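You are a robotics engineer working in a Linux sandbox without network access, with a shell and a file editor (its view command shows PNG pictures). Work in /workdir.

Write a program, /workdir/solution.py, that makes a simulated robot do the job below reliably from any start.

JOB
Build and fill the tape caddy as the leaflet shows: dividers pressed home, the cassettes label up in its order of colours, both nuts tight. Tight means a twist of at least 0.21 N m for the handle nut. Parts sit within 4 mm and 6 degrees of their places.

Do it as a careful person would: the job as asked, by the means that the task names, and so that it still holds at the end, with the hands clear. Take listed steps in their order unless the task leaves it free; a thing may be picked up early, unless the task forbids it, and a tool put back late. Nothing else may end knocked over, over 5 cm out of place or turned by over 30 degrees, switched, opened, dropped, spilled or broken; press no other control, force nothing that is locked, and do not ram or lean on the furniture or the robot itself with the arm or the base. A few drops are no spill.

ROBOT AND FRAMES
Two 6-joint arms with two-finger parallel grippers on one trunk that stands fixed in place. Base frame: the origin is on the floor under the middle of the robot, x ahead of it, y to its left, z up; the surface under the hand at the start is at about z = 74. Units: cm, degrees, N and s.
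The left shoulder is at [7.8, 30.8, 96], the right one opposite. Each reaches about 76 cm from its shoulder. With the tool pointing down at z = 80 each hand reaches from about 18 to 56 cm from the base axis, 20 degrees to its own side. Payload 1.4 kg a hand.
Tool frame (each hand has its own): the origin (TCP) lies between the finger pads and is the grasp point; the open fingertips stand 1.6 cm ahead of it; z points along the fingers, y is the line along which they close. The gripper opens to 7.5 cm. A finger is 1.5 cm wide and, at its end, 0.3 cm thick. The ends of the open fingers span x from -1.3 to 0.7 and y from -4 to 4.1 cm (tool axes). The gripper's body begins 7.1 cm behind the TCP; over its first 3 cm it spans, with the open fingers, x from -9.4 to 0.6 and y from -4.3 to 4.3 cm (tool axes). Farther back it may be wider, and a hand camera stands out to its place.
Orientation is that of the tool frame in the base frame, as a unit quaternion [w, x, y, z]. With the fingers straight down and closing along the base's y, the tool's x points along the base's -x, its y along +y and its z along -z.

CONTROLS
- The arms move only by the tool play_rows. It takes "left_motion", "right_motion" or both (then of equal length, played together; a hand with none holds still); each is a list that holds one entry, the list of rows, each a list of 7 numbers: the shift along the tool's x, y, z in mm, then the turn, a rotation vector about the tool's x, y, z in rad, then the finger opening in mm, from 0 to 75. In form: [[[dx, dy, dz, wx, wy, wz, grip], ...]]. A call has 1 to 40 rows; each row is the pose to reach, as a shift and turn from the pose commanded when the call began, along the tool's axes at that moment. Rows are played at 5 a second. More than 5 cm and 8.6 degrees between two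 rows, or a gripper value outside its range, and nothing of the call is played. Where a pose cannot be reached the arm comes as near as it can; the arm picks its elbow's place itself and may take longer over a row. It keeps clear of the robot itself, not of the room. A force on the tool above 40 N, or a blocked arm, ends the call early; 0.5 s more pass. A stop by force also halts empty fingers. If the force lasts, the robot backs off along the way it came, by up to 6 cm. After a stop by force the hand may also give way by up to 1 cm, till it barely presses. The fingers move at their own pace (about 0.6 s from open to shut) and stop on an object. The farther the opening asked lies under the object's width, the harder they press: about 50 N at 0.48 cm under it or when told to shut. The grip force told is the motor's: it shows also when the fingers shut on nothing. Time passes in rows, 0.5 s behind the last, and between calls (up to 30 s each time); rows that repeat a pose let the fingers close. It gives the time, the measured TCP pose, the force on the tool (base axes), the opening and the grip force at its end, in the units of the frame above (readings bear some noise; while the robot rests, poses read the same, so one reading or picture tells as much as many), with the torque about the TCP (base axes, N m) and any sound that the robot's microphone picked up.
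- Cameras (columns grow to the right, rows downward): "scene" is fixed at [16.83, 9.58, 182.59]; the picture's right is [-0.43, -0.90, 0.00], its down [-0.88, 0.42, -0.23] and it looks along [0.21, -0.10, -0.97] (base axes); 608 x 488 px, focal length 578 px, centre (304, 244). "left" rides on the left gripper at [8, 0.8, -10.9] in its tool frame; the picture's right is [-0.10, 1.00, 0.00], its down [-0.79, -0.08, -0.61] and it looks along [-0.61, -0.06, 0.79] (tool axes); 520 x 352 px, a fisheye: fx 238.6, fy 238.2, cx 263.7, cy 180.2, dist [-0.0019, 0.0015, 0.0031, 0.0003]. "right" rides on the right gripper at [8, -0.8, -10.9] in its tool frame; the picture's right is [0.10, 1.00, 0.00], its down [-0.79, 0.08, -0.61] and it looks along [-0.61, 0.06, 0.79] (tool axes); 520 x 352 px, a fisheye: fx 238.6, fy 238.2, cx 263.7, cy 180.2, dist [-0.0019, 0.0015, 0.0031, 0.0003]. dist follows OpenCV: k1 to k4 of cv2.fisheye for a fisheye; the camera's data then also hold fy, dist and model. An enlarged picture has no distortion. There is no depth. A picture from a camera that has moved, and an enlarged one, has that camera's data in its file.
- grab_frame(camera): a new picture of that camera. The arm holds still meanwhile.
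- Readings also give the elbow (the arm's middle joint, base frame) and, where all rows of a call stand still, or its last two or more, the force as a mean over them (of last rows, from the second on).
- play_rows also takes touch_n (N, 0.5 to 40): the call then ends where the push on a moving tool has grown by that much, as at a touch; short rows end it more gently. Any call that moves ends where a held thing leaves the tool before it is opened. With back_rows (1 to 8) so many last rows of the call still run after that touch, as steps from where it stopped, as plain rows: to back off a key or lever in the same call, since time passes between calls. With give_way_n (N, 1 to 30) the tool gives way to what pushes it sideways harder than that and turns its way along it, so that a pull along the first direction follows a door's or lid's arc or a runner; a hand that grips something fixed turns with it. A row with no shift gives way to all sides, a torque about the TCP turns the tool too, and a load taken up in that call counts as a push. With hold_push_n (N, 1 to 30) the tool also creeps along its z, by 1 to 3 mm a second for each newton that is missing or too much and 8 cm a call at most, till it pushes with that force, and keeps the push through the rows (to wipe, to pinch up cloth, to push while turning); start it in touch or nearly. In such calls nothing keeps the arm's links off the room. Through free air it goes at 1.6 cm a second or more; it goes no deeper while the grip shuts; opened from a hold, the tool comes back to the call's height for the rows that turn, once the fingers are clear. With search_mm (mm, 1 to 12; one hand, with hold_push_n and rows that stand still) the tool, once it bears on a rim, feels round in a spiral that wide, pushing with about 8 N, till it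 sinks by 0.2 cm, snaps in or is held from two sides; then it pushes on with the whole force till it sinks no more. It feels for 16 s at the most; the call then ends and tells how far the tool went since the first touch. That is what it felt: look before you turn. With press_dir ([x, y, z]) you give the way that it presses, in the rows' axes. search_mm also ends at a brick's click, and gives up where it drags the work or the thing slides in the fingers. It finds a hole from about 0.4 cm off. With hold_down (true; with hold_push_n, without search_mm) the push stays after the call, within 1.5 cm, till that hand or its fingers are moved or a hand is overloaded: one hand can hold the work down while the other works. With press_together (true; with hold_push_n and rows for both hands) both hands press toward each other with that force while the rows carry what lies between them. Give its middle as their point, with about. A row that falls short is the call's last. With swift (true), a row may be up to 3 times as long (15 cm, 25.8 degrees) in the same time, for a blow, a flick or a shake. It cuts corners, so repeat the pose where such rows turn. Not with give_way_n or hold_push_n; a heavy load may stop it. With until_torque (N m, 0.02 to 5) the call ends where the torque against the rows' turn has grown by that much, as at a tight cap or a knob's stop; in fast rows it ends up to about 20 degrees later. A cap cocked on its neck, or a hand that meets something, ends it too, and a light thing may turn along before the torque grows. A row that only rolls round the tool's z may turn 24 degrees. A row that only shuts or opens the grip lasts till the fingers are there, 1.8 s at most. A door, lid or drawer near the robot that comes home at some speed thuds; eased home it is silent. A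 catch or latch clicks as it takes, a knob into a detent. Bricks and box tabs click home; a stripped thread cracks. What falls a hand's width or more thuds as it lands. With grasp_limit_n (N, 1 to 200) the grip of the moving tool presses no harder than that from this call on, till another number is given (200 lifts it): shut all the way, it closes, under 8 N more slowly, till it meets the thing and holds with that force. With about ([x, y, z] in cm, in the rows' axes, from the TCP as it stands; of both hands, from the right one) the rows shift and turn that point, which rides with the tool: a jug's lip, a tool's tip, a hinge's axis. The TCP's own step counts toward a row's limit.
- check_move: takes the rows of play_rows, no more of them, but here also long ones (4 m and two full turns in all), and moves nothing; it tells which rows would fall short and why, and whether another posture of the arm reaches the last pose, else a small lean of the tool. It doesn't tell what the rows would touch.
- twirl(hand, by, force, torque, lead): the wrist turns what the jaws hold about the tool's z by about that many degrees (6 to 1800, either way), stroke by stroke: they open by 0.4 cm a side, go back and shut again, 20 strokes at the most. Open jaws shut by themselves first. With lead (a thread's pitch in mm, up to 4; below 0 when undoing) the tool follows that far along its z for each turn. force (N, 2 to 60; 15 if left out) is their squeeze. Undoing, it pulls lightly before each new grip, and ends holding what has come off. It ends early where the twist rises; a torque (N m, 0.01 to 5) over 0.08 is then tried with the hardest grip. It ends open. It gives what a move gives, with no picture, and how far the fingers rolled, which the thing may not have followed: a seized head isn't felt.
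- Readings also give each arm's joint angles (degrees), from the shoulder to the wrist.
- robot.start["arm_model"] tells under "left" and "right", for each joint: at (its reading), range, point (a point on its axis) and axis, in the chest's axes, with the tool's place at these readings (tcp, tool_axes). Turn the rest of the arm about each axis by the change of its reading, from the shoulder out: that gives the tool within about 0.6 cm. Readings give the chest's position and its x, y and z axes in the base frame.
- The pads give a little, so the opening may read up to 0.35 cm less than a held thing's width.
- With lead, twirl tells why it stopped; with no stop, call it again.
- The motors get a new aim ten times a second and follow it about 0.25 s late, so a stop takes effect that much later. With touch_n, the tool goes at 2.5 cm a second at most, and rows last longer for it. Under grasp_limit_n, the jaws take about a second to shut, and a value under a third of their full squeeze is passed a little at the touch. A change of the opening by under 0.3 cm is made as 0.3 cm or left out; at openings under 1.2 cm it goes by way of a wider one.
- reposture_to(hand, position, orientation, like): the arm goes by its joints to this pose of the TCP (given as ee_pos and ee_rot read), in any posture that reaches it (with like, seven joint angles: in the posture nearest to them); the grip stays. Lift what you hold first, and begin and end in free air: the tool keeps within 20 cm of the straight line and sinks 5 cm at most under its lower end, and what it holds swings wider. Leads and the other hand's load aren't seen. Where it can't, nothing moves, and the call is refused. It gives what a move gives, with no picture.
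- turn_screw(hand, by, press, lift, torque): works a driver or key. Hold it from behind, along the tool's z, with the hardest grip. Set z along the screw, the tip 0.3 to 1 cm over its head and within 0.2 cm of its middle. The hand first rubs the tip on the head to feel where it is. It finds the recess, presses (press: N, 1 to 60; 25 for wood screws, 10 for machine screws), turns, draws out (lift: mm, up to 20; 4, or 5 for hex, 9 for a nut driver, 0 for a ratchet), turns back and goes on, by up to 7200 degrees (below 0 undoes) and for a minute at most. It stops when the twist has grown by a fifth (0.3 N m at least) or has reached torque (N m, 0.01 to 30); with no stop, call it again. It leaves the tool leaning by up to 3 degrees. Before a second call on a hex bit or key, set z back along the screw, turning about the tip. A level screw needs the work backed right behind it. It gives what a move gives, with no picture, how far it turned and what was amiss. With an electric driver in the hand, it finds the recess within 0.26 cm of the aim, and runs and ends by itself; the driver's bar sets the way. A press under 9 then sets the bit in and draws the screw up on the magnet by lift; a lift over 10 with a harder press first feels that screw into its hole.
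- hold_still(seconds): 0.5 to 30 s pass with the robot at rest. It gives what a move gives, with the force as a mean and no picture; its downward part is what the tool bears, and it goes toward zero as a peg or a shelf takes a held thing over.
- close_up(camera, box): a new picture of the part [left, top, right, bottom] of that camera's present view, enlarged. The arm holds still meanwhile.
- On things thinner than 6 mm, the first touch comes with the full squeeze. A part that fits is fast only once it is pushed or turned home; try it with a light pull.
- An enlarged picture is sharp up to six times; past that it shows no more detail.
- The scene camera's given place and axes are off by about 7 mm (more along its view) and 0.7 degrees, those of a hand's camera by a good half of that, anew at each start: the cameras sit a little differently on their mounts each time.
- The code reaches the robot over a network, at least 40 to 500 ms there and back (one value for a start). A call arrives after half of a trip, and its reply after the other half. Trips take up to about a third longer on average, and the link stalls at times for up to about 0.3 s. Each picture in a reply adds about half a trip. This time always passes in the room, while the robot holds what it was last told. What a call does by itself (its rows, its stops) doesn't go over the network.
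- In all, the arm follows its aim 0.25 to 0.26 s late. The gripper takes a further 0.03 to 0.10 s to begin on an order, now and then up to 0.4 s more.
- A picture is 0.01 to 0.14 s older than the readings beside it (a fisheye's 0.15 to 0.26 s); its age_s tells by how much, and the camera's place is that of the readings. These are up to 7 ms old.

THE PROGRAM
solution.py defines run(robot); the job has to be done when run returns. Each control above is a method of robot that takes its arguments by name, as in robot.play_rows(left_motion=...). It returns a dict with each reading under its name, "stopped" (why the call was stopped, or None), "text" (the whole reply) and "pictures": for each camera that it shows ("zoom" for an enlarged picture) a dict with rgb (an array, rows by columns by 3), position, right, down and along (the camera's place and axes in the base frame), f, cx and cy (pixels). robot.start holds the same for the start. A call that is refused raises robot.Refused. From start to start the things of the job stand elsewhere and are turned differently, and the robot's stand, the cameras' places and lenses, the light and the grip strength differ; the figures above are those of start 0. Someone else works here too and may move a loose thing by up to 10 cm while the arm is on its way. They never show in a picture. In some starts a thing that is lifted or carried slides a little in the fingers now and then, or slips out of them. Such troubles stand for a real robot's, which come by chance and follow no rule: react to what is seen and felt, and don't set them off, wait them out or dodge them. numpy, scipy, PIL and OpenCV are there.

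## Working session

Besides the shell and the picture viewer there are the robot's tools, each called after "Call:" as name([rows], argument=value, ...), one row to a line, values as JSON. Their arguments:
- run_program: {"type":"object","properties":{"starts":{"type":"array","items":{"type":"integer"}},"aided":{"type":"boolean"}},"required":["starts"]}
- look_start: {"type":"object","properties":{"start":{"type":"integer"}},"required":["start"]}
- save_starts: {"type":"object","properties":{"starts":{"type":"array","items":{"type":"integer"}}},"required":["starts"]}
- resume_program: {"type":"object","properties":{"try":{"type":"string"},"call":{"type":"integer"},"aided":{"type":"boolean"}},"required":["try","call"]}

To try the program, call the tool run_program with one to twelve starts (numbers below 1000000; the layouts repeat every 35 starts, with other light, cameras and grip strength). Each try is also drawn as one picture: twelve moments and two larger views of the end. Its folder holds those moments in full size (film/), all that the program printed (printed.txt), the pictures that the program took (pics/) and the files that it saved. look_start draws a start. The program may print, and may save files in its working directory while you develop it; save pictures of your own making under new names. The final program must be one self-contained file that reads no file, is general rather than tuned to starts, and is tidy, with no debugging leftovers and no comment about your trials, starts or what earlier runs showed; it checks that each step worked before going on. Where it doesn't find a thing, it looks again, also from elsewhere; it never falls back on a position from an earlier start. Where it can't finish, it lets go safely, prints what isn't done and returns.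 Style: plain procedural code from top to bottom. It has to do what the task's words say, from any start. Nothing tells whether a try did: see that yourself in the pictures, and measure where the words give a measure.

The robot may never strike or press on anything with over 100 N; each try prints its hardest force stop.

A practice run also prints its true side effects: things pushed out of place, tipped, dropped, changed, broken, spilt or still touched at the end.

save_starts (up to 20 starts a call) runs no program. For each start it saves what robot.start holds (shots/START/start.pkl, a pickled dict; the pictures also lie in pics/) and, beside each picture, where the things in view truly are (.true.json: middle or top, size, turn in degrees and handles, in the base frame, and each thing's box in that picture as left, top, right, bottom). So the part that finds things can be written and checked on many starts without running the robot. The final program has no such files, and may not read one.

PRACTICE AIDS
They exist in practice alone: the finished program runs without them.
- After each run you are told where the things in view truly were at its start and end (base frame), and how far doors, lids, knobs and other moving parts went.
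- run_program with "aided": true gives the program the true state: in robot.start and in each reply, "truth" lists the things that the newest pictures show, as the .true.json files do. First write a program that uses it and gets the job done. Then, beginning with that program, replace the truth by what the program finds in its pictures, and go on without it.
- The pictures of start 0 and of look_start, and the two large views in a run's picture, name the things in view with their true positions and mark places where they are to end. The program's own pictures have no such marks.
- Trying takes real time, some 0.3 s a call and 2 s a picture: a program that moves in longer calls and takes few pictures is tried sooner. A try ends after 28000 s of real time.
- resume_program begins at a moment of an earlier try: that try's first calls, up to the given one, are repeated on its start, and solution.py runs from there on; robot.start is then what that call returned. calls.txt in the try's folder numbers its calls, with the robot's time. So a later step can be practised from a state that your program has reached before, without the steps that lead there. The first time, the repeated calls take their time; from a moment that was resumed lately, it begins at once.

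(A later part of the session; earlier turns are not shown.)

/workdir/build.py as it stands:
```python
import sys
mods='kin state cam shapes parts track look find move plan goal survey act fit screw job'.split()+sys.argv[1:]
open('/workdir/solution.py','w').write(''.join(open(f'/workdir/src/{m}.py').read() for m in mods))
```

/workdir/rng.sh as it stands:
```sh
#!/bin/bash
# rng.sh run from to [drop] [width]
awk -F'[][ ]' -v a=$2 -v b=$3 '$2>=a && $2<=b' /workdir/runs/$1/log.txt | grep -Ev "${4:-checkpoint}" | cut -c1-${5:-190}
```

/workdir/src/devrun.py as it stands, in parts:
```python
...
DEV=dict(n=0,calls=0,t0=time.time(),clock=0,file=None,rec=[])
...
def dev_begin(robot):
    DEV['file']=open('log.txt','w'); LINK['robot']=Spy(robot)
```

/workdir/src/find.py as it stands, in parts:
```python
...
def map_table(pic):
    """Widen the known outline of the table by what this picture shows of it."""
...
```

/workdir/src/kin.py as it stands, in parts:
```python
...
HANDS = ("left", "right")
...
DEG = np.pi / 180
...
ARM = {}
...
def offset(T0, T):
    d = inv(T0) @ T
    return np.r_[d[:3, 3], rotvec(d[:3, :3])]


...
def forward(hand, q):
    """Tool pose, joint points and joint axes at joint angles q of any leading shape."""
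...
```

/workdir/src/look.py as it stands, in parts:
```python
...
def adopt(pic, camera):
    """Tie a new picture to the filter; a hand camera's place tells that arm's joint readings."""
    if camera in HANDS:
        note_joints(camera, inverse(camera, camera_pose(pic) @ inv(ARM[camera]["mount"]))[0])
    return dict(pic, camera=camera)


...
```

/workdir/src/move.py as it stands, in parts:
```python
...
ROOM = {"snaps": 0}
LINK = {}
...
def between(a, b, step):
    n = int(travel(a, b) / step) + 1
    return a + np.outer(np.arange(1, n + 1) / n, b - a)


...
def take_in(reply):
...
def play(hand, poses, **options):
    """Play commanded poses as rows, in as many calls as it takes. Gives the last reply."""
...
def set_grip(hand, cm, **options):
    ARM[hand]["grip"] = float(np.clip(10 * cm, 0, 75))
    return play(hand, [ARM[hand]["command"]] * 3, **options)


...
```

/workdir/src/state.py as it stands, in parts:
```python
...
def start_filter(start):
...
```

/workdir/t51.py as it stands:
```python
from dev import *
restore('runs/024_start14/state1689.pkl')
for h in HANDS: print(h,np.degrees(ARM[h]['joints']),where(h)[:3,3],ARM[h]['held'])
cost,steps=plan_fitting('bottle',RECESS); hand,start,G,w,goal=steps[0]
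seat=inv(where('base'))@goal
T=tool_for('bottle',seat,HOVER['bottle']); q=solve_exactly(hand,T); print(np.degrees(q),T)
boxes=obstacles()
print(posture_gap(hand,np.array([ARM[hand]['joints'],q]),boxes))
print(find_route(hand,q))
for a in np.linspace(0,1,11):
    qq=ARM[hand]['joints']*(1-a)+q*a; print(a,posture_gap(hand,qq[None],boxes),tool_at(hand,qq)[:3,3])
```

```bash
cd /workdir && sed -i 's/state1689/state1641/' t51.py; python t51.py; ./rng.sh 024_start6 1330 1420 "checkpoint|track|settled" | cut -c1-150 | head -40;  R=runs/024_start6; ls $R/o13[3-6]*.jpg | tr '\n' ' '
```

```text
left [-35.42  -15.595 114.057  73.303  89.758  -0.276] [21.963 42.348 99.662] bottle
right [-34.938 -15.871 114.304  73.731  89.701   0.065] [ 22.216 -40.601  99.43 ] None
[15.761 47.215 72.22  65.125 85.495 82.675] [[-0.428 -0.903 -0.04  46.715]
 [-0.899  0.43  -0.077 13.072]
 [ 0.086  0.003 -0.996 83.682]
 [ 0.     0.     0.     1.   ]]
[2.66  1.036]
[array([-0.618, -0.272,  1.991,  1.279,  1.567, -0.005]), array([0.275, 0.824, 1.26 , 1.137, 1.492, 1.443])]
0.0 [2.66] [22.049 42.406 99.759]
0.1 [2.769] [25.479 41.413 99.511]
0.2 [3.] [28.942 39.955 98.983]
0.30000000000000004 [3.] [32.35  38.013 98.164]
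0.4 [3.] [35.606 35.583 97.047]
0.5 [3.] [38.614 32.683 95.628]
0.6000000000000001 [3.] [41.278 29.347 93.906]
0.7000000000000001 [3.] [43.509 25.631 91.887]
0.8 [3.] [45.227 21.607 89.577]
0.9 [3.] [46.364 17.363 86.991]
1.0 [1.036] [46.869 13.001 84.145]
[1334 1861s 77] sighted right doubt 0.069 [ 0.04 -0.19  4.05  0.04 -0.51 -0.02]
[1337 1863s 77] sighted right doubt 0.070 [ 0.1   0.16  1.81 -0.06 -0.37 -0.09]
[1338 1863s 77] sighted scene doubt 0.070 [ 0.1   0.16  1.82 -0.05 -0.37 -0.09]
[1339 1869s 78] play_rows ODD {'left hand out of reach, approached as far as the arm can': 'row 18 (row 18: the arm would meet the other arm; short by
[1347 1877s 78] sink 1.36 [-0.2 -0.5 -0.3] [ 1.27  0.03 13.88  0.03 -0.07  0.11]
[1348 1878s 78] push 5 -0.823 [-2.4 -0.4 -0.8] None
[1349 1879s 78] push 10 -0.209 [ 0.   0.3 -0.4] None
[1349 1879s 78] BLOCKED bottle 1.6
[1353 1881s 79] sighted right doubt 0.074 [ 0.72 -0.25  2.8  -2.51 -1.99 -0.12]
[1354 1881s 79] sighted scene doubt 0.081 [ 0.74 -0.27  2.81 -2.39 -2.08 -0.2 ]
[1357 1884s 80] sighted left doubt 0.057 [ 0.75 -0.24  2.76 -2.36 -1.75 -0.1 ]
[1362 1890s 80] push 5 -0.755 [-1.2  0.5 -1.6] None
[1363 1892s 80] push 10 -0.147 [-2.9 -0.9  0.7] None
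[1363 1892s 80] BLOCKED bottle 1.64
[1372 1901s 80] sink 1.32 [ 1.3 -0.6  0.3] [-0.27  1.42 12.37 -0.17  0.07  0.31]
[1373 1902s 80] push 5 -0.684 [-2.2 -0.3 -1.3] None
[1374 1904s 80] push 10 -0.124 [-0.8  0.   0. ] None
[1374 1904s 80] BLOCKED bottle 1.36
[1379 1909s 80] push 5 -0.675 [-1.8 -0.4 -0.4] None
[1380 1911s 80] push 10 -0.0299 [ 1.3 -0.8 -1.6] None
[1380 1911s 80] BLOCKED bottle 1.67
[1384 1912s 80] sighted right doubt 0.078 [ 0.68 -0.36  2.88 -2.41 -2.04 -0.22]
[1385 1912s 80] sighted scene doubt 0.077 [ 0.68 -0.36  2.88 -2.37 -2.05 -0.18]
[1388 1917s 81] sighted left doubt 0.070 [ 0.69 -0.32  2.87 -1.1  -2.21 -0.17]
[1391 1921s 81] push 5 -0.738 [-2.6 -0.5 -0.4] None
[1392 1922s 81] push 10 -0.0859 [ 1.3  1.4 -0.1] None
[1392 1922s 81] BLOCKED bottle 1.72
[1399 1929s 81] sink 1.31 [ 1.1  0.8 -0.3] [ 0.29 -1.91 15.04 -0.05  0.16  0.11]
[1400 1930s 81] push 5 -0.697 [-0.6 -0.6 -0.1] None
[1401 1932s 81] push 10 -0.0243 [-0.8  0.1 -0.6] None
[1401 1932s 81] BLOCKED bottle 1.53
[1407 1938s 81] sink 1.41 [-0.4  0.3 -0.3] [-1.69  1.4  15.76  0.38 -0.01 -0.07]
[1408 1939s 81] push 5 -0.734 [-2.7  0.   0.4] None
[1409 1941s 81] push 10 -0.113 [-0.6 -0.2 -0.8] None
[1409 1941s 81] BLOCKED bottle 1.69
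[1412 1945s 81] SETBACK fit
[1412 1945s 82] PLAN bottle 0.595 [('right', 3.0, [48.8, -15.8, 78.4])]
[1416 1947s 82] sighted right doubt 0.100 [ 0.24  0.28  5.16 -1.14 -0.82 -0.79]
[1420 1950s 82] sighted right doubt 0.102 [ 0.1   0.22  2.02  0.37  0.02 -0.07]
runs/024_start6/o1330.jpg runs/024_start6/o1332.jpg runs/024_start6/o1333.jpg runs/024_start6/o1334.jpg runs/024_start6/o1336.jpg runs/024_start6/o1337.jpg runs/024_start6/o1338.jpg runs/024_start6/o1351.jpg runs/024_start6/o1352.jpg runs/024_start6/o1353.jpg runs/024_start6/o1354.jpg runs/024_start6/o1356.jpg runs/024_start6/o1357.jpg runs/024_start6/o1365.jpg 
```

```bash
cd /workdir && cp -r src old/src_ctx6a && cat > src/exp13.py <<'E'
def show(tag):
    for h in HANDS:
        d=offset(ARM[h]['command'],forward(h,ARM[h]['joints'])[0]); print(tag,h,d[:3],np.degrees(d[3:]),np.degrees(ARM[h]['joints']).round(0),ARM[h]['gap'])
def anchor(hand):
    T=forward(hand,ARM[hand]['joints'])[0]; x,y,z,w=Rotation.from_matrix(T[:3,:3]).as_quat(); q=np.degrees(ARM[hand]['joints'])
    c=DEV['clock']
    r=take_in(LINK['robot'].reposture_to(hand=hand,position=T[:3,3].tolist(),orientation=[w,x,y,z],like=np.insert(q,2,0).tolist()))
    print('took',DEV['clock']-c,r['text'][:300].replace('\n',' | '))
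    ARM[hand]['command']=T
def run(robot):
    dev_begin(robot); start_filter(robot.start)
    ROOM.update(lens=robot.start['pictures']['scene']); map_table(adopt(ROOM['lens'],'scene'))
    h='right'; set_grip(h,3); show('start')
    q=ARM[h]['joints'].copy(); q2=q.copy(); q2[3]=100*DEG
    r=play(h,list(forward(h,between(q,q2,1.5))[0])); print(r['text'][:400]); show('short')
    play(h,[ARM[h]['command']]*3); show('still')
    anchor(h); show('anchored'); play(h,[ARM[h]['command']]*3); show('still')
    r=play(h,list(forward(h,between(ARM[h]['joints'],q,1.5))[0])); show('back')
    anchor('left'); show('left anchored'); anchor(h); show('again')
    q2=q.copy(); q2[5]=125*DEG
    r=play(h,list(forward(h,between(q,q2,1.0))[0])); show('short')
    anchor(h); show('anchored')
    r=play(h,list(forward(h,between(ARM[h]['joints'],q,1.0))[0])); show('back')
E
python build.py devrun exp13
```

```text
(no output)
```

Call:
run_program(starts=[0])

```text
start 0: the program ran to its end; ended at 23 s after 11 calls; force stops 0; side effects: none; picture: runs/025_start0/film.png
truly, at the start (base frame, cm): caddy base middle [45.0, -1.0, 81.7], turned -90.0 degrees; caddy upright middle [44.5, -25.1, 79.2], turned -116.0 degrees; caddy upright middle [44.5, -33.1, 79.2], turned -112.0 degrees; caddy handle middle [32.9, -5.9, 74.8], turned 80.0 degrees; head cleaner bottle middle [31.7, -24.2, 77.7], turned -170.0 degrees; green cassette middle [36.6, 28.6, 78.0], turned -83.0 degrees; red cassette middle [35.3, 38.4, 78.0], turned -83.0 degrees; blue cassette middle [37.4, 22.0, 78.0], turned -83.0 degrees; yellow cassette middle [36.1, 31.8, 78.0], turned -83.0 degrees; purple cassette middle [34.9, 41.6, 78.0], turned -83.0 degrees; orange cassette middle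 [37.0, 25.3, 78.0], turned -83.0 degrees; black cassette middle [35.7, 35.1, 78.0], turned -83.0 degrees; tape divider middle [38.0, -24.4, 74.7], turned 0.0 degrees; tape divider middle [54.5, -38.0, 74.7], turned 166.0 degrees; tape divider middle [31.2, -31.5, 74.7], turned -102.0 degrees; tape divider middle [57.1, 4.8, 74.7], turned 44.0 degrees
truly, at the end (base frame, cm): caddy base middle [45.0, -1.0, 81.7], turned -90.0 degrees; caddy upright middle [44.5, -25.1, 79.2], turned -116.0 degrees; caddy upright middle [44.5, -33.1, 79.2], turned -112.0 degrees; caddy handle middle [32.9, -5.9, 74.8], turned 80.0 degrees; head cleaner bottle middle [31.7, -24.2, 77.7], turned -170.0 degrees; green cassette middle [36.6, 28.6, 78.0], turned -83.0 degrees; red cassette middle [35.3, 38.4, 78.0], turned -83.0 degrees; blue cassette middle [37.4, 22.0, 78.0], turned -83.0 degrees; yellow cassette middle [36.1, 31.8, 78.0], turned -83.0 degrees; purple cassette middle [34.9, 41.6, 78.0], turned -83.0 degrees; orange cassette middle [37.0, 25.3, 78.0], turned -83.0 degrees; black cassette middle [35.7, 35.1, 78.0], turned -83.0 degrees; tape divider middle [38.0, -24.4, 74.7], turned 0.0 degrees; tape divider middle [54.5, -38.0, 74.7], turned 166.0 degrees; tape divider middle [31.2, -31.5, 74.7], turned -102.0 degrees; tape divider middle [57.1, 4.8, 74.7], turned 44.0 degrees
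.0, 0.02, 0.0] | left_finger_gap: 7.5 | left_grip_force: 0.0 | left_joint angles: [-25.0, 5.3, 0.0, 103.2, 71.2, 90.4, -24.7] | left_elbow: [10.0, 31.88, 122.3] | right_ee_p
anchored left [ 0.    0.01 -0.  ] [-0.    0.01  0.01] [-25.   5. 103.  71.  90. -25.] 7.5
anchored right [-0.01  0.    0.01] [-0.    0.11 -0.  ] [14. 10. 98. 87. 90. 14.] 3.04
still left [ 0.    0.01 -0.  ] [-0.    0.01  0.01] [-25.   5. 103.  71.  90. -25.] 7.5
still right [-0.01  0.    0.01] [-0.    0.11 -0.  ] [14. 10. 98. 87. 90. 14.] 3.04
back left [ 0.    0.01 -0.  ] [-0.    0.01  0.01] [-25.   5. 103.  71.  90. -25.] 7.5
back right [-0.02 -0.03 -0.01] [-0.    0.11  0.11] [14. 10. 97. 72. 90. 14.] 3.04
took 0.9000000000000004 clock: 9.9 | left_ee_pos: [28.5, 42.63, 96.18] | left_ee_rot: [0.001, -0.003, 1.0, 0.004] | left_force: [0.3, 0.3, -0.2] | left_wrist_torque: [0.01, 0.02, 0.04] | left_finger_gap: 7.5 | left_grip_force: 0.1 | left_joint angles: [-25.0, 5.3, 0.0, 103.2, 71.2, 90.4, -24.7] | left_elbow: [10.0, 31.88, 122.3] | right_ee_
left anchored left [0. 0. 0.] [0. 0. 0.] [-25.   5. 103.  71.  90. -25.] 7.5
left anchored right [-0.03  0.03  0.02] [-0.    0.11  0.  ] [14. 10. 97. 72. 90. 14.] 3.04
took 1.0 clock: 10.9 | left_ee_pos: [28.5, 42.63, 96.18] | left_ee_rot: [0.001, -0.003, 1.0, 0.004] | left_force: [0.1, 0.8, 0.6] | left_wrist_torque: [-0.01, 0.04, 0.03] | left_finger_gap: 7.5 | left_grip_force: 0.0 | left_joint angles: [-25.0, 5.3, 0.0, 103.2, 71.2, 90.4, -24.7] | left_elbow: [10.0, 31.88, 122.3] | right_ee
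again left [0. 0. 0.] [0. 0. 0.] [-25.   5. 103.  71.  90. -25.] 7.5
again right [ 0.01 -0.01 -0.  ] [-0.  0.  0.] [14. 10. 97. 72. 90. 14.] 3.04
short left [ 0. -0. -0.] [ 0.   -0.    0.11] [-25.   5. 103.  71.  90. -25.] 7.5
short right [0. 0. 0.] [ 0. -0. -0.] [ 14.  10.  98.  72.  90. 118.] 3.04
took 1.0 clock: 17.4 | left_ee_pos: [28.5, 42.63, 96.18] | left_ee_rot: [0.001, -0.004, 1.0, 0.004] | left_force: [1.0, -0.1, -0.3] | left_wrist_torque: [0.03, -0.02, -0.02] | left_finger_gap: 7.5 | left_grip_force: 0.0 | left_joint angles: [-25.0, 5.3, 0.0, 103.2, 71.2, 90.4, -24.7] | left_elbow: [10.0, 31.88, 122.3] | right
anchored left [-0.  0.  0.] [-0.    0.   -0.11] [-25.   5. 103.  71.  90. -25.] 7.5
anchored right [-0.03  0.01  0.02] [ 0.14 -0.18  0.16] [ 14.  10.  98.  72.  90. 118.] 3.04
back left [ 0.01  0.   -0.  ] [-0.    0.   -0.11] [-25.   5. 103.  71.  90. -25.] 7.5
back right [-0.04 -0.    0.03] [-0.    0.23  0.23] [14. 10. 97. 72. 90. 14.] 3.04
```

```bash
cd /workdir && ls && wc -l src/*.py && cat build.py && cat sub.py
```

```text
build.py
dev.py
gridov.py
lg.sh
mont.py
old
pics
plot.py
rng.sh
runs
shots
show_truth.py
solution.py
src
start0
sub.py
t1.py
t10.py
t11.py
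t12.py
t13.py
t14.py
t15.py
t16.py
t17.py
t18.py
t19.py
t2.py
t20.py
t21.py
t22.py
t23.py
t24.py
t3.py
t30.py
t31.py
t32.py
t4.py
t40.py
t41.py
t42.py
t43.py
t5.py
t50.py
t51.py
t52.py
t53.py
t6.py
t7.py
t8.py
t9.py
topview.py
v
   208 src/act.py
    54 src/cam.py
    58 src/coll.py
    40 src/devcal.py
    12 src/devcal_fn.py
    21 src/devjob.py
    39 src/devmove.py
    46 src/devrun.py
    17 src/devtruth.py
    67 src/exp0.py
    41 src/exp1.py
    32 src/exp10.py
    18 src/exp11.py
     9 src/exp12.py
    23 src/exp13.py
    31 src/exp2.py
    25 src/exp3.py
    18 src/exp4.py
     5 src/exp5.py
     8 src/exp6.py
    15 src/exp7.py
    17 src/exp8.py
    35 src/exp9.py
   206 src/find.py
   199 src/fit.py
    34 src/goal.py
    69 src/job.py
   156 src/kin.py
   249 src/look.py
   254 src/move.py
   142 src/parts.py
   193 src/plan.py
    91 src/screw.py
   109 src/shapes.py
   154 src/state.py
   146 src/survey.py
   126 src/track.py
  2967 total
import sys
mods='kin state cam shapes parts track look find move plan goal survey act fit screw job'.split()+sys.argv[1:]
open('/workdir/solution.py','w').write(''.join(open(f'/workdir/src/{m}.py').read() for m in mods))
def sub(f,a,b,n=1):
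    f='/workdir/src/'+f; s=open(f).read(); assert s.count(a)==n,(f,a,s.count(a)); open(f,'w').write(s.replace(a,b))
def between(f,a,b,new):
    f='/workdir/src/'+f; s=open(f).read(); i=s.index(a); j=s.index(b,i) if b else len(s); open(f,'w').write(s[:i]+new+s[j:])
```

```bash
cd /workdir && cat src/kin.py src/state.py src/cam.py
```

```text
"""Builds and fills the tape caddy.

One Kalman filter holds the arms' calibration and the pose of every part. Pictures are matched against
solid models of the parts, a planner finds grasps and regrasps, and each step is checked and retried.
Units: cm, radians unless named otherwise, N.
"""
from functools import lru_cache

import cv2
import numpy as np
from scipy.optimize import linear_sum_assignment
from scipy.spatial import ConvexHull
from scipy.spatial.transform import Rotation

HANDS = ("left", "right")
TABLE = 74.0
DEG = np.pi / 180
UP = np.array([0.0, 0.0, 1.0])
ARM = {}
RANDOM = np.random.default_rng(0)


# ---------------------------------------------------------------- poses and arm kinematics

def rot(v):
    return cv2.Rodrigues(np.asarray(v, float).reshape(3, 1))[0]


def rotvec(R):
    return Rotation.from_matrix(R).as_rotvec()


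def unit(v):
    return v / (np.linalg.norm(v, axis=-1, keepdims=True) + 1e-12)


def pose(R, p):
    R, p = np.asarray(R, float), np.asarray(p, float)
    T = np.zeros(np.broadcast_shapes(R.shape[:-2], p.shape[:-1]) + (4, 4))
    T[..., :3, :3], T[..., :3, 3], T[..., 3, 3] = R, p, 1
    return T


def shift(p):
    return pose(np.eye(3), p)


def up(height):
    return shift(np.multiply.outer(height, UP))


def spin(angle):
    c, s = np.cos(angle), np.sin(angle)
    return pose(np.stack([c, -s, 0 * c, s, c, 0 * c, 0 * c, 0 * c, 1 + 0 * c], -1).reshape(np.shape(c) + (3, 3)), 0 * UP)


def inv(T):
    R = np.swapaxes(T[..., :3, :3], -1, -2)
    return pose(R, -(R @ T[..., :3, 3:])[..., 0])


def apply(T, P):
    return np.asarray(P, float) @ T[:3, :3].T + T[:3, 3]


def moved(T, d):
    """T shifted by d[:3] and turned by d[3:], both in its own axes."""
    return T @ pose(rot(d[3:]), d[:3])


def offset(T0, T):
    d = inv(T0) @ T
    return np.r_[d[:3, 3], rotvec(d[:3, :3])]


def adjoint(T):
    A = np.zeros((6, 6))
    A[:3, :3] = A[3:, 3:] = T[:3, :3]
    A[:3, 3:] = np.cross(np.eye(3), T[:3, 3]) @ T[:3, :3]
    return A


def read_pose(reply, hand):
    w, x, y, z = reply[hand + "_ee_rot"]
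    return pose(Rotation.from_quat([x, y, z, w]).as_matrix(), reply[hand + "_ee_pos"])


def load_arms(start):
    """Link lengths and joint ranges, from the robot's own arm model."""
    chest = np.array(start["chest position"], float)
    for hand in HANDS:
        m = start["arm_model"][hand]
        used = [0, 1, 3, 4, 5, 6]
        q = np.radians(np.array(m["at"])[used])
        P = np.array(m["point"], float)[used] + chest
        A = unit(np.array(m["axis"], float)[used])
        u, _, vt = np.linalg.svd(np.array(m["tool_axes"], float).T)
        tool = pose(u @ vt, np.array(m["tcp"]) + chest)
        wrist = P[4] + A[4] * np.dot(P[5] - P[4], A[4])
        fore = P[3] - P[2]
        screws = np.zeros((6, 4, 4))
        screws[:, :3, :3], screws[:, :3, 3] = np.cross(np.eye(3), A[:, None]), np.cross(P, A)
        ARM[hand] = dict(
            q=q, P=P, A=A, screws=screws, tool=tool, side=A[0][2], foot=P[0],
            range=np.radians(np.array(m["range"])[used]), out=np.linalg.norm((P[1] - P[0])[:2]), height=P[1][2],
            upper=np.linalg.norm(P[2] - P[1]), fore=np.linalg.norm(fore),
            bend=q[1] + q[2] - np.arctan2(np.linalg.norm(fore[:2]), fore[2]),
            drop=np.linalg.norm(wrist - P[3]), wrist=apply(inv(tool), wrist))


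def forward(hand, q):
    """Tool pose, joint points and joint axes at joint angles q of any leading shape."""
    a = ARM[hand]
    T, points, axes = np.eye(4), [], []
    for j, K in enumerate(a["screws"]):
        turn = (q[..., j] - a["q"][j])[..., None, None]
        T = T @ (np.eye(4) + np.sin(turn) * K + (1 - np.cos(turn)) * (K @ K))
        points.append(T[..., :3, :3] @ a["P"][j] + T[..., :3, 3])
        axes.append(T[..., :3, :3] @ a["A"][j])
    return T @ a["tool"], np.stack(points, -2), np.stack(axes, -2)


def inverse(hand, T, zero=0.0):
    """Joint readings for tool poses of any leading shape, and the degrees left to the nearest limit."""
    a = ARM[hand]
    R = T[..., :3, :3]
    W = T[..., :3, 3] + R @ a["wrist"] - a["foot"] * [1, 1, 0]
    az = np.arctan2(W[..., 1], W[..., 0])
    c, s = np.cos(az), np.sin(az)
    z, x = R[..., 2], R[..., 0]
    zr, zn = z[..., 0] * c + z[..., 1] * s, -z[..., 0] * s + z[..., 1] * c
    pitch = np.arctan2(zr, z[..., 2]) % (2 * np.pi)
    r = np.hypot(W[..., 0], W[..., 1]) - a["drop"] * np.sin(pitch) - a["out"]
    h = W[..., 2] - a["drop"] * np.cos(pitch) - a["height"]
    d = np.hypot(r, h)
    elbow = np.arccos(np.clip((d * d - a["upper"] ** 2 - a["fore"] ** 2) / (2 * a["upper"] * a["fore"]), -1, 1))
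    q2 = np.arctan2(r, h) - np.arctan2(a["fore"] * np.sin(elbow), a["upper"] + a["fore"] * np.cos(elbow))
    q3 = elbow + a["bend"]
    ahead = np.stack([-np.cos(pitch) * c, -np.cos(pitch) * s, np.sin(pitch)], -1)
    roll = np.arctan2(-np.sum(x * np.cross(ahead, z), -1), -np.sum(x * ahead, -1))
    q = np.stack([az * a["side"], q2, q3, pitch - q2 - q3,
                  np.pi / 2 - a["side"] * np.arcsin(np.clip(zn, -1, 1)), -a["side"] * roll], -1) - zero
    room = np.degrees(np.minimum(q - a["range"][:, 0], a["range"][:, 1] - q).min(-1))
    return q, np.minimum(room, (a["upper"] + a["fore"] - d) * 6)


def gravity_torques(hand, q):
    """The joints' load from the arm's own weight, in N m."""
    T, P, A = forward(hand, q)
    masses = [((P[1] + P[2]) / 2, 1.0, 2), ((P[2] + P[3]) / 2, 0.9, 3), (0.3 * P[3] + 0.7 * P[4], 0.45, 4),
              (apply(T, [-4.4, 0, -15]), 0.4, 5), (apply(T, [-4.0, 0, -9]), 0.7, 6)]
    torque = np.zeros(6)
    for centre, mass, joints in masses:
        arm = centre - P[:joints]
        torque[:joints] += 0.0981 * mass * (A[:joints, 1] * arm[:, 0] - A[:joints, 0] * arm[:, 1])
    return torque


# ---------------------------------------------------------------- the filter: calibration and poses

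VALUE, BLOCK, PARENT, THING = {}, {}, {}, {}
FILTER = {"cov": np.zeros((0, 0))}


def variances(cm, degrees):
    return np.diag(np.r_[np.broadcast_to(cm, 3), np.broadcast_to(degrees, 3) * DEG] ** 2)


def set_block(name, value, cov, parent=None):
    """Start or restart six states of the filter: a pose in its parent's frame, or one number for each joint."""
    if name not in BLOCK:
        BLOCK[name] = slice(len(FILTER["cov"]), len(FILTER["cov"]) + 6)
        FILTER["cov"] = np.pad(FILTER["cov"], (0, 6))
    own, P = BLOCK[name], FILTER["cov"]
    P[own, :] = P[:, own] = 0
    P[own, own] = cov
    VALUE[name], PARENT[name] = value, parent


def loosen(name, cov):
    FILTER["cov"][BLOCK[name], BLOCK[name]] += cov


def level_cov(T, cm, degrees, lean=0.03):
    """The uncertainty, in its own axes, of a thing that rests on a level surface."""
    A = adjoint(pose(T[:3, :3].T, 0 * UP))
    return A @ variances([cm, cm, 0.1 * lean], [lean, lean, degrees]) @ A.T


PLAY = np.array([0.08, 0.06, 0.06, 0.15, 0.12, 0.2]) * DEG


def start_filter(start):
    load_arms(start)
    set_block("scene camera", camera_pose(start["pictures"]["scene"]), variances([0.6, 0.6, 1.0], 0.6))
    for hand in HANDS:
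        a, tool = ARM[hand], read_pose(start, hand)
        a.update(mount=inv(tool) @ camera_pose(start["pictures"][hand]), lens=start["pictures"][hand], command=tool,
                 joints=inverse(hand, tool)[0], gap=start[hand + "_finger_gap"], grip=75.0, held=None,
                 claims=[], force=np.zeros(3), unrest=[2.0])
        set_block(hand + " foot", shift(a["foot"]), variances(0.7, [0.6, 0.9, 0.2]))
        set_block(hand + " zero", np.zeros(6), variances(np.array([0.8, 0.8, 0.8]) * DEG, 2.2))
        set_block(hand + " sag", np.array([0, 0.04, 0.02, 0.55, 0.7, 0.5]) * DEG,
                  variances(np.array([0.01, 0.05, 0.08]) * DEG, [0.3, 0.3, 0.5]))
        set_block(hand + " play", np.zeros(6), np.diag(PLAY ** 2))
        set_block(hand + " camera", a["mount"], variances(0.3, 0.35), hand)


def note_joints(hand, q):
    """Take in new joint readings. What was known of a joint's play fades as the joint moves."""
    keep = np.exp(-np.abs(q - ARM[hand]["joints"]) / (3 * DEG))
    own, P = BLOCK[hand + " play"], FILTER["cov"]
    P[own, :] *= keep[:, None]
    P[:, own] *= keep
    P[own, own] += np.diag(PLAY ** 2 * (1 - keep ** 2))
    VALUE[hand + " play"] = VALUE[hand + " play"] * keep
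    ARM[hand]["joints"] = q


def foot_error(hand):
    return VALUE[hand + " foot"] @ shift(-ARM[hand]["foot"])


def joint_error(hand, q):
    return VALUE[hand + " zero"] + VALUE[hand + " sag"] * gravity_torques(hand, q) + VALUE[hand + " play"]


def frame(name):
    """The true pose of a hand, a camera or a thing, and how it moves with the filter's states."""
    if name is None:
        return np.eye(4), np.zeros((6, len(FILTER["cov"])))
    if name not in HANDS:
        T, J = frame(PARENT[name])
        T = T @ VALUE[name]
        J[:, BLOCK[name]] += adjoint(T)
        return T, J
    q, J = ARM[name]["joints"], frame(None)[1]
    T, points, axes = forward(name, q + joint_error(name, q))
    screws = adjoint(foot_error(name)) @ np.vstack([np.cross(points, axes).T, axes.T])
    J[:, BLOCK[name + " zero"]] = J[:, BLOCK[name + " play"]] = screws
    J[:, BLOCK[name + " sag"]] = screws * gravity_torques(name, q)
    J[:, BLOCK[name + " foot"]] = adjoint(VALUE[name + " foot"])
    return foot_error(name) @ T, J


def where(name):
    if name in HANDS:
        return frame(name)[0]
    return VALUE[name] if PARENT[name] is None else where(PARENT[name]) @ VALUE[name]


def relative(a, b):
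    """The pose of b as seen from a, its rates with the filter's states and its covariance in b's axes."""
    (Ta, Ja), (Tb, Jb) = frame(a), frame(b)
    H = adjoint(inv(Tb)) @ (Jb - Ja)
    return inv(Ta) @ Tb, H, H @ FILTER["cov"] @ H.T


def update_filter(H, before, change, after):
    """A measurement has changed a relative pose by change, and its covariance from before to after."""
    gain = np.linalg.solve(before, H @ FILTER["cov"]).T
    P = FILTER["cov"] - gain @ (before - after) @ gain.T
    FILTER["cov"] = (P + P.T) / 2
    step = gain @ change
    for name, own in BLOCK.items():
        VALUE[name] = moved(VALUE[name], step[own]) if VALUE[name].ndim == 2 else VALUE[name] + step[own]


def solve(hand, T):
    """Rough joint readings that bring the true tool to the poses T, and the room left to the limits."""
    return inverse(hand, inv(foot_error(hand)) @ T, VALUE[hand + " zero"])


def solve_exactly(hand, T):
    q = inverse(hand, inv(foot_error(hand)) @ T)[0]
    return q - joint_error(hand, q - joint_error(hand, q))


def turn_block(name, F):
    """Give a thing other axes, turned by F, without changing what is known of it."""
    A, own, P = adjoint(inv(F)), BLOCK[name], FILTER["cov"]
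    VALUE[name] = VALUE[name] @ F
    P[own, :] = A @ P[own, :]
    P[:, own] = P[:, own] @ A.T


def tie(name, to, noise):
    """Make a new thing's error follow that of the frame it was found from, but for the noise."""
    _, H, cov = relative(to, name)
    P, gain = FILTER["cov"], np.zeros(H.T.shape)
    gain[BLOCK[name]] = np.linalg.solve(cov + noise, H @ P).T[BLOCK[name]]
    A = np.eye(len(P)) - gain @ H
    FILTER["cov"] = A @ P @ A.T + gain @ noise @ gain.T


def attach(name, parent):
    """From now on a thing rides with this hand or thing (None: it stays where it is)."""
    T, H, cov = relative(parent, name)
    own, P = BLOCK[name], FILTER["cov"]
    cross = H @ P
    P[own, :], P[:, own] = cross, cross.T
    P[own, own] = cov
    VALUE[name], PARENT[name] = T, parent


def observe(a, b, T, noise):
    """Tell the filter that b lies at T as seen from a, with this covariance in b's axes."""
    T0, H, cov = relative(a, b)
    gain = cov @ np.linalg.inv(cov + noise)
    update_filter(H, cov, gain @ offset(T0, T), cov - gain @ cov)


# ---------------------------------------------------------------- cameras

def camera_pose(pic):
    u, _, vt = np.linalg.svd(np.column_stack([pic["right"], pic["down"], pic["along"]]))
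    return pose(u @ vt, pic["position"])


def project(pic, P):
    """Pixels of points given in the camera's frame."""
    centre = np.array([pic["cx"], pic["cy"]]) - 0.5
    if "dist" not in pic:
        return centre + pic["f"] * P[..., :2] / np.maximum(P[..., 2:], 1e-3)
    r = np.hypot(P[..., 0], P[..., 1]) + 1e-9
    a = np.arctan2(r, P[..., 2])
    k = pic["dist"]
    s = a * (1 + a ** 2 * (k[0] + a ** 2 * (k[1] + a ** 2 * (k[2] + a ** 2 * k[3])))) / r
    return centre + P[..., :2] * s[..., None] * [pic["f"], pic["fy"]]


def rays(pic, uv):
    """Unit directions, in the camera's frame, of pixels."""
    x, y = (uv[..., 0] + 0.5 - pic["cx"]) / pic["f"], (uv[..., 1] + 0.5 - pic["cy"]) / pic.get("fy", pic["f"])
    if "dist" not in pic:
        return unit(np.stack([x, y, np.ones_like(x)], -1))
    r = np.hypot(x, y) + 1e-9
    a, k = r, pic["dist"]
    for _ in range(4):
        a = r / (1 + a ** 2 * (k[0] + a ** 2 * (k[1] + a ** 2 * (k[2] + a ** 2 * k[3]))))
    return np.stack([np.sin(a) * x / r, np.sin(a) * y / r, np.cos(a)], -1)


def in_view(pic, uv, border):
    h, w = pic["rgb"].shape[:2]
    ok = (uv[..., 0] > border) & (uv[..., 0] < w - 1 - border) & (uv[..., 1] > border) & (uv[..., 1] < h - 1 - border)
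    if "dist" in pic:
        ok &= np.hypot(uv[..., 0] - pic["cx"], uv[..., 1] - pic["cy"]) < 250 - border
    return ok


def smooth(pic, sigma):
    key = "blur %.1f" % sigma
    if key not in pic:
        pic[key] = cv2.GaussianBlur(pic["rgb"].astype(np.float32), (0, 0), sigma)
    return pic[key]


def pick_pixels(image, uv):
    """The image's values at pixel places of any leading shape."""
    flat = np.asarray(uv, np.float32).reshape(-1, 2)
    grid = np.pad(flat, ((0, 512 - len(flat) % 512), (0, 0))).reshape(-1, 512, 2)
    values = cv2.remap(image, grid, None, cv2.INTER_LINEAR, borderMode=cv2.BORDER_REPLICATE)
    return values.reshape((-1,) + image.shape[2:])[:len(flat)].reshape(uv.shape[:-1] + image.shape[2:])
```

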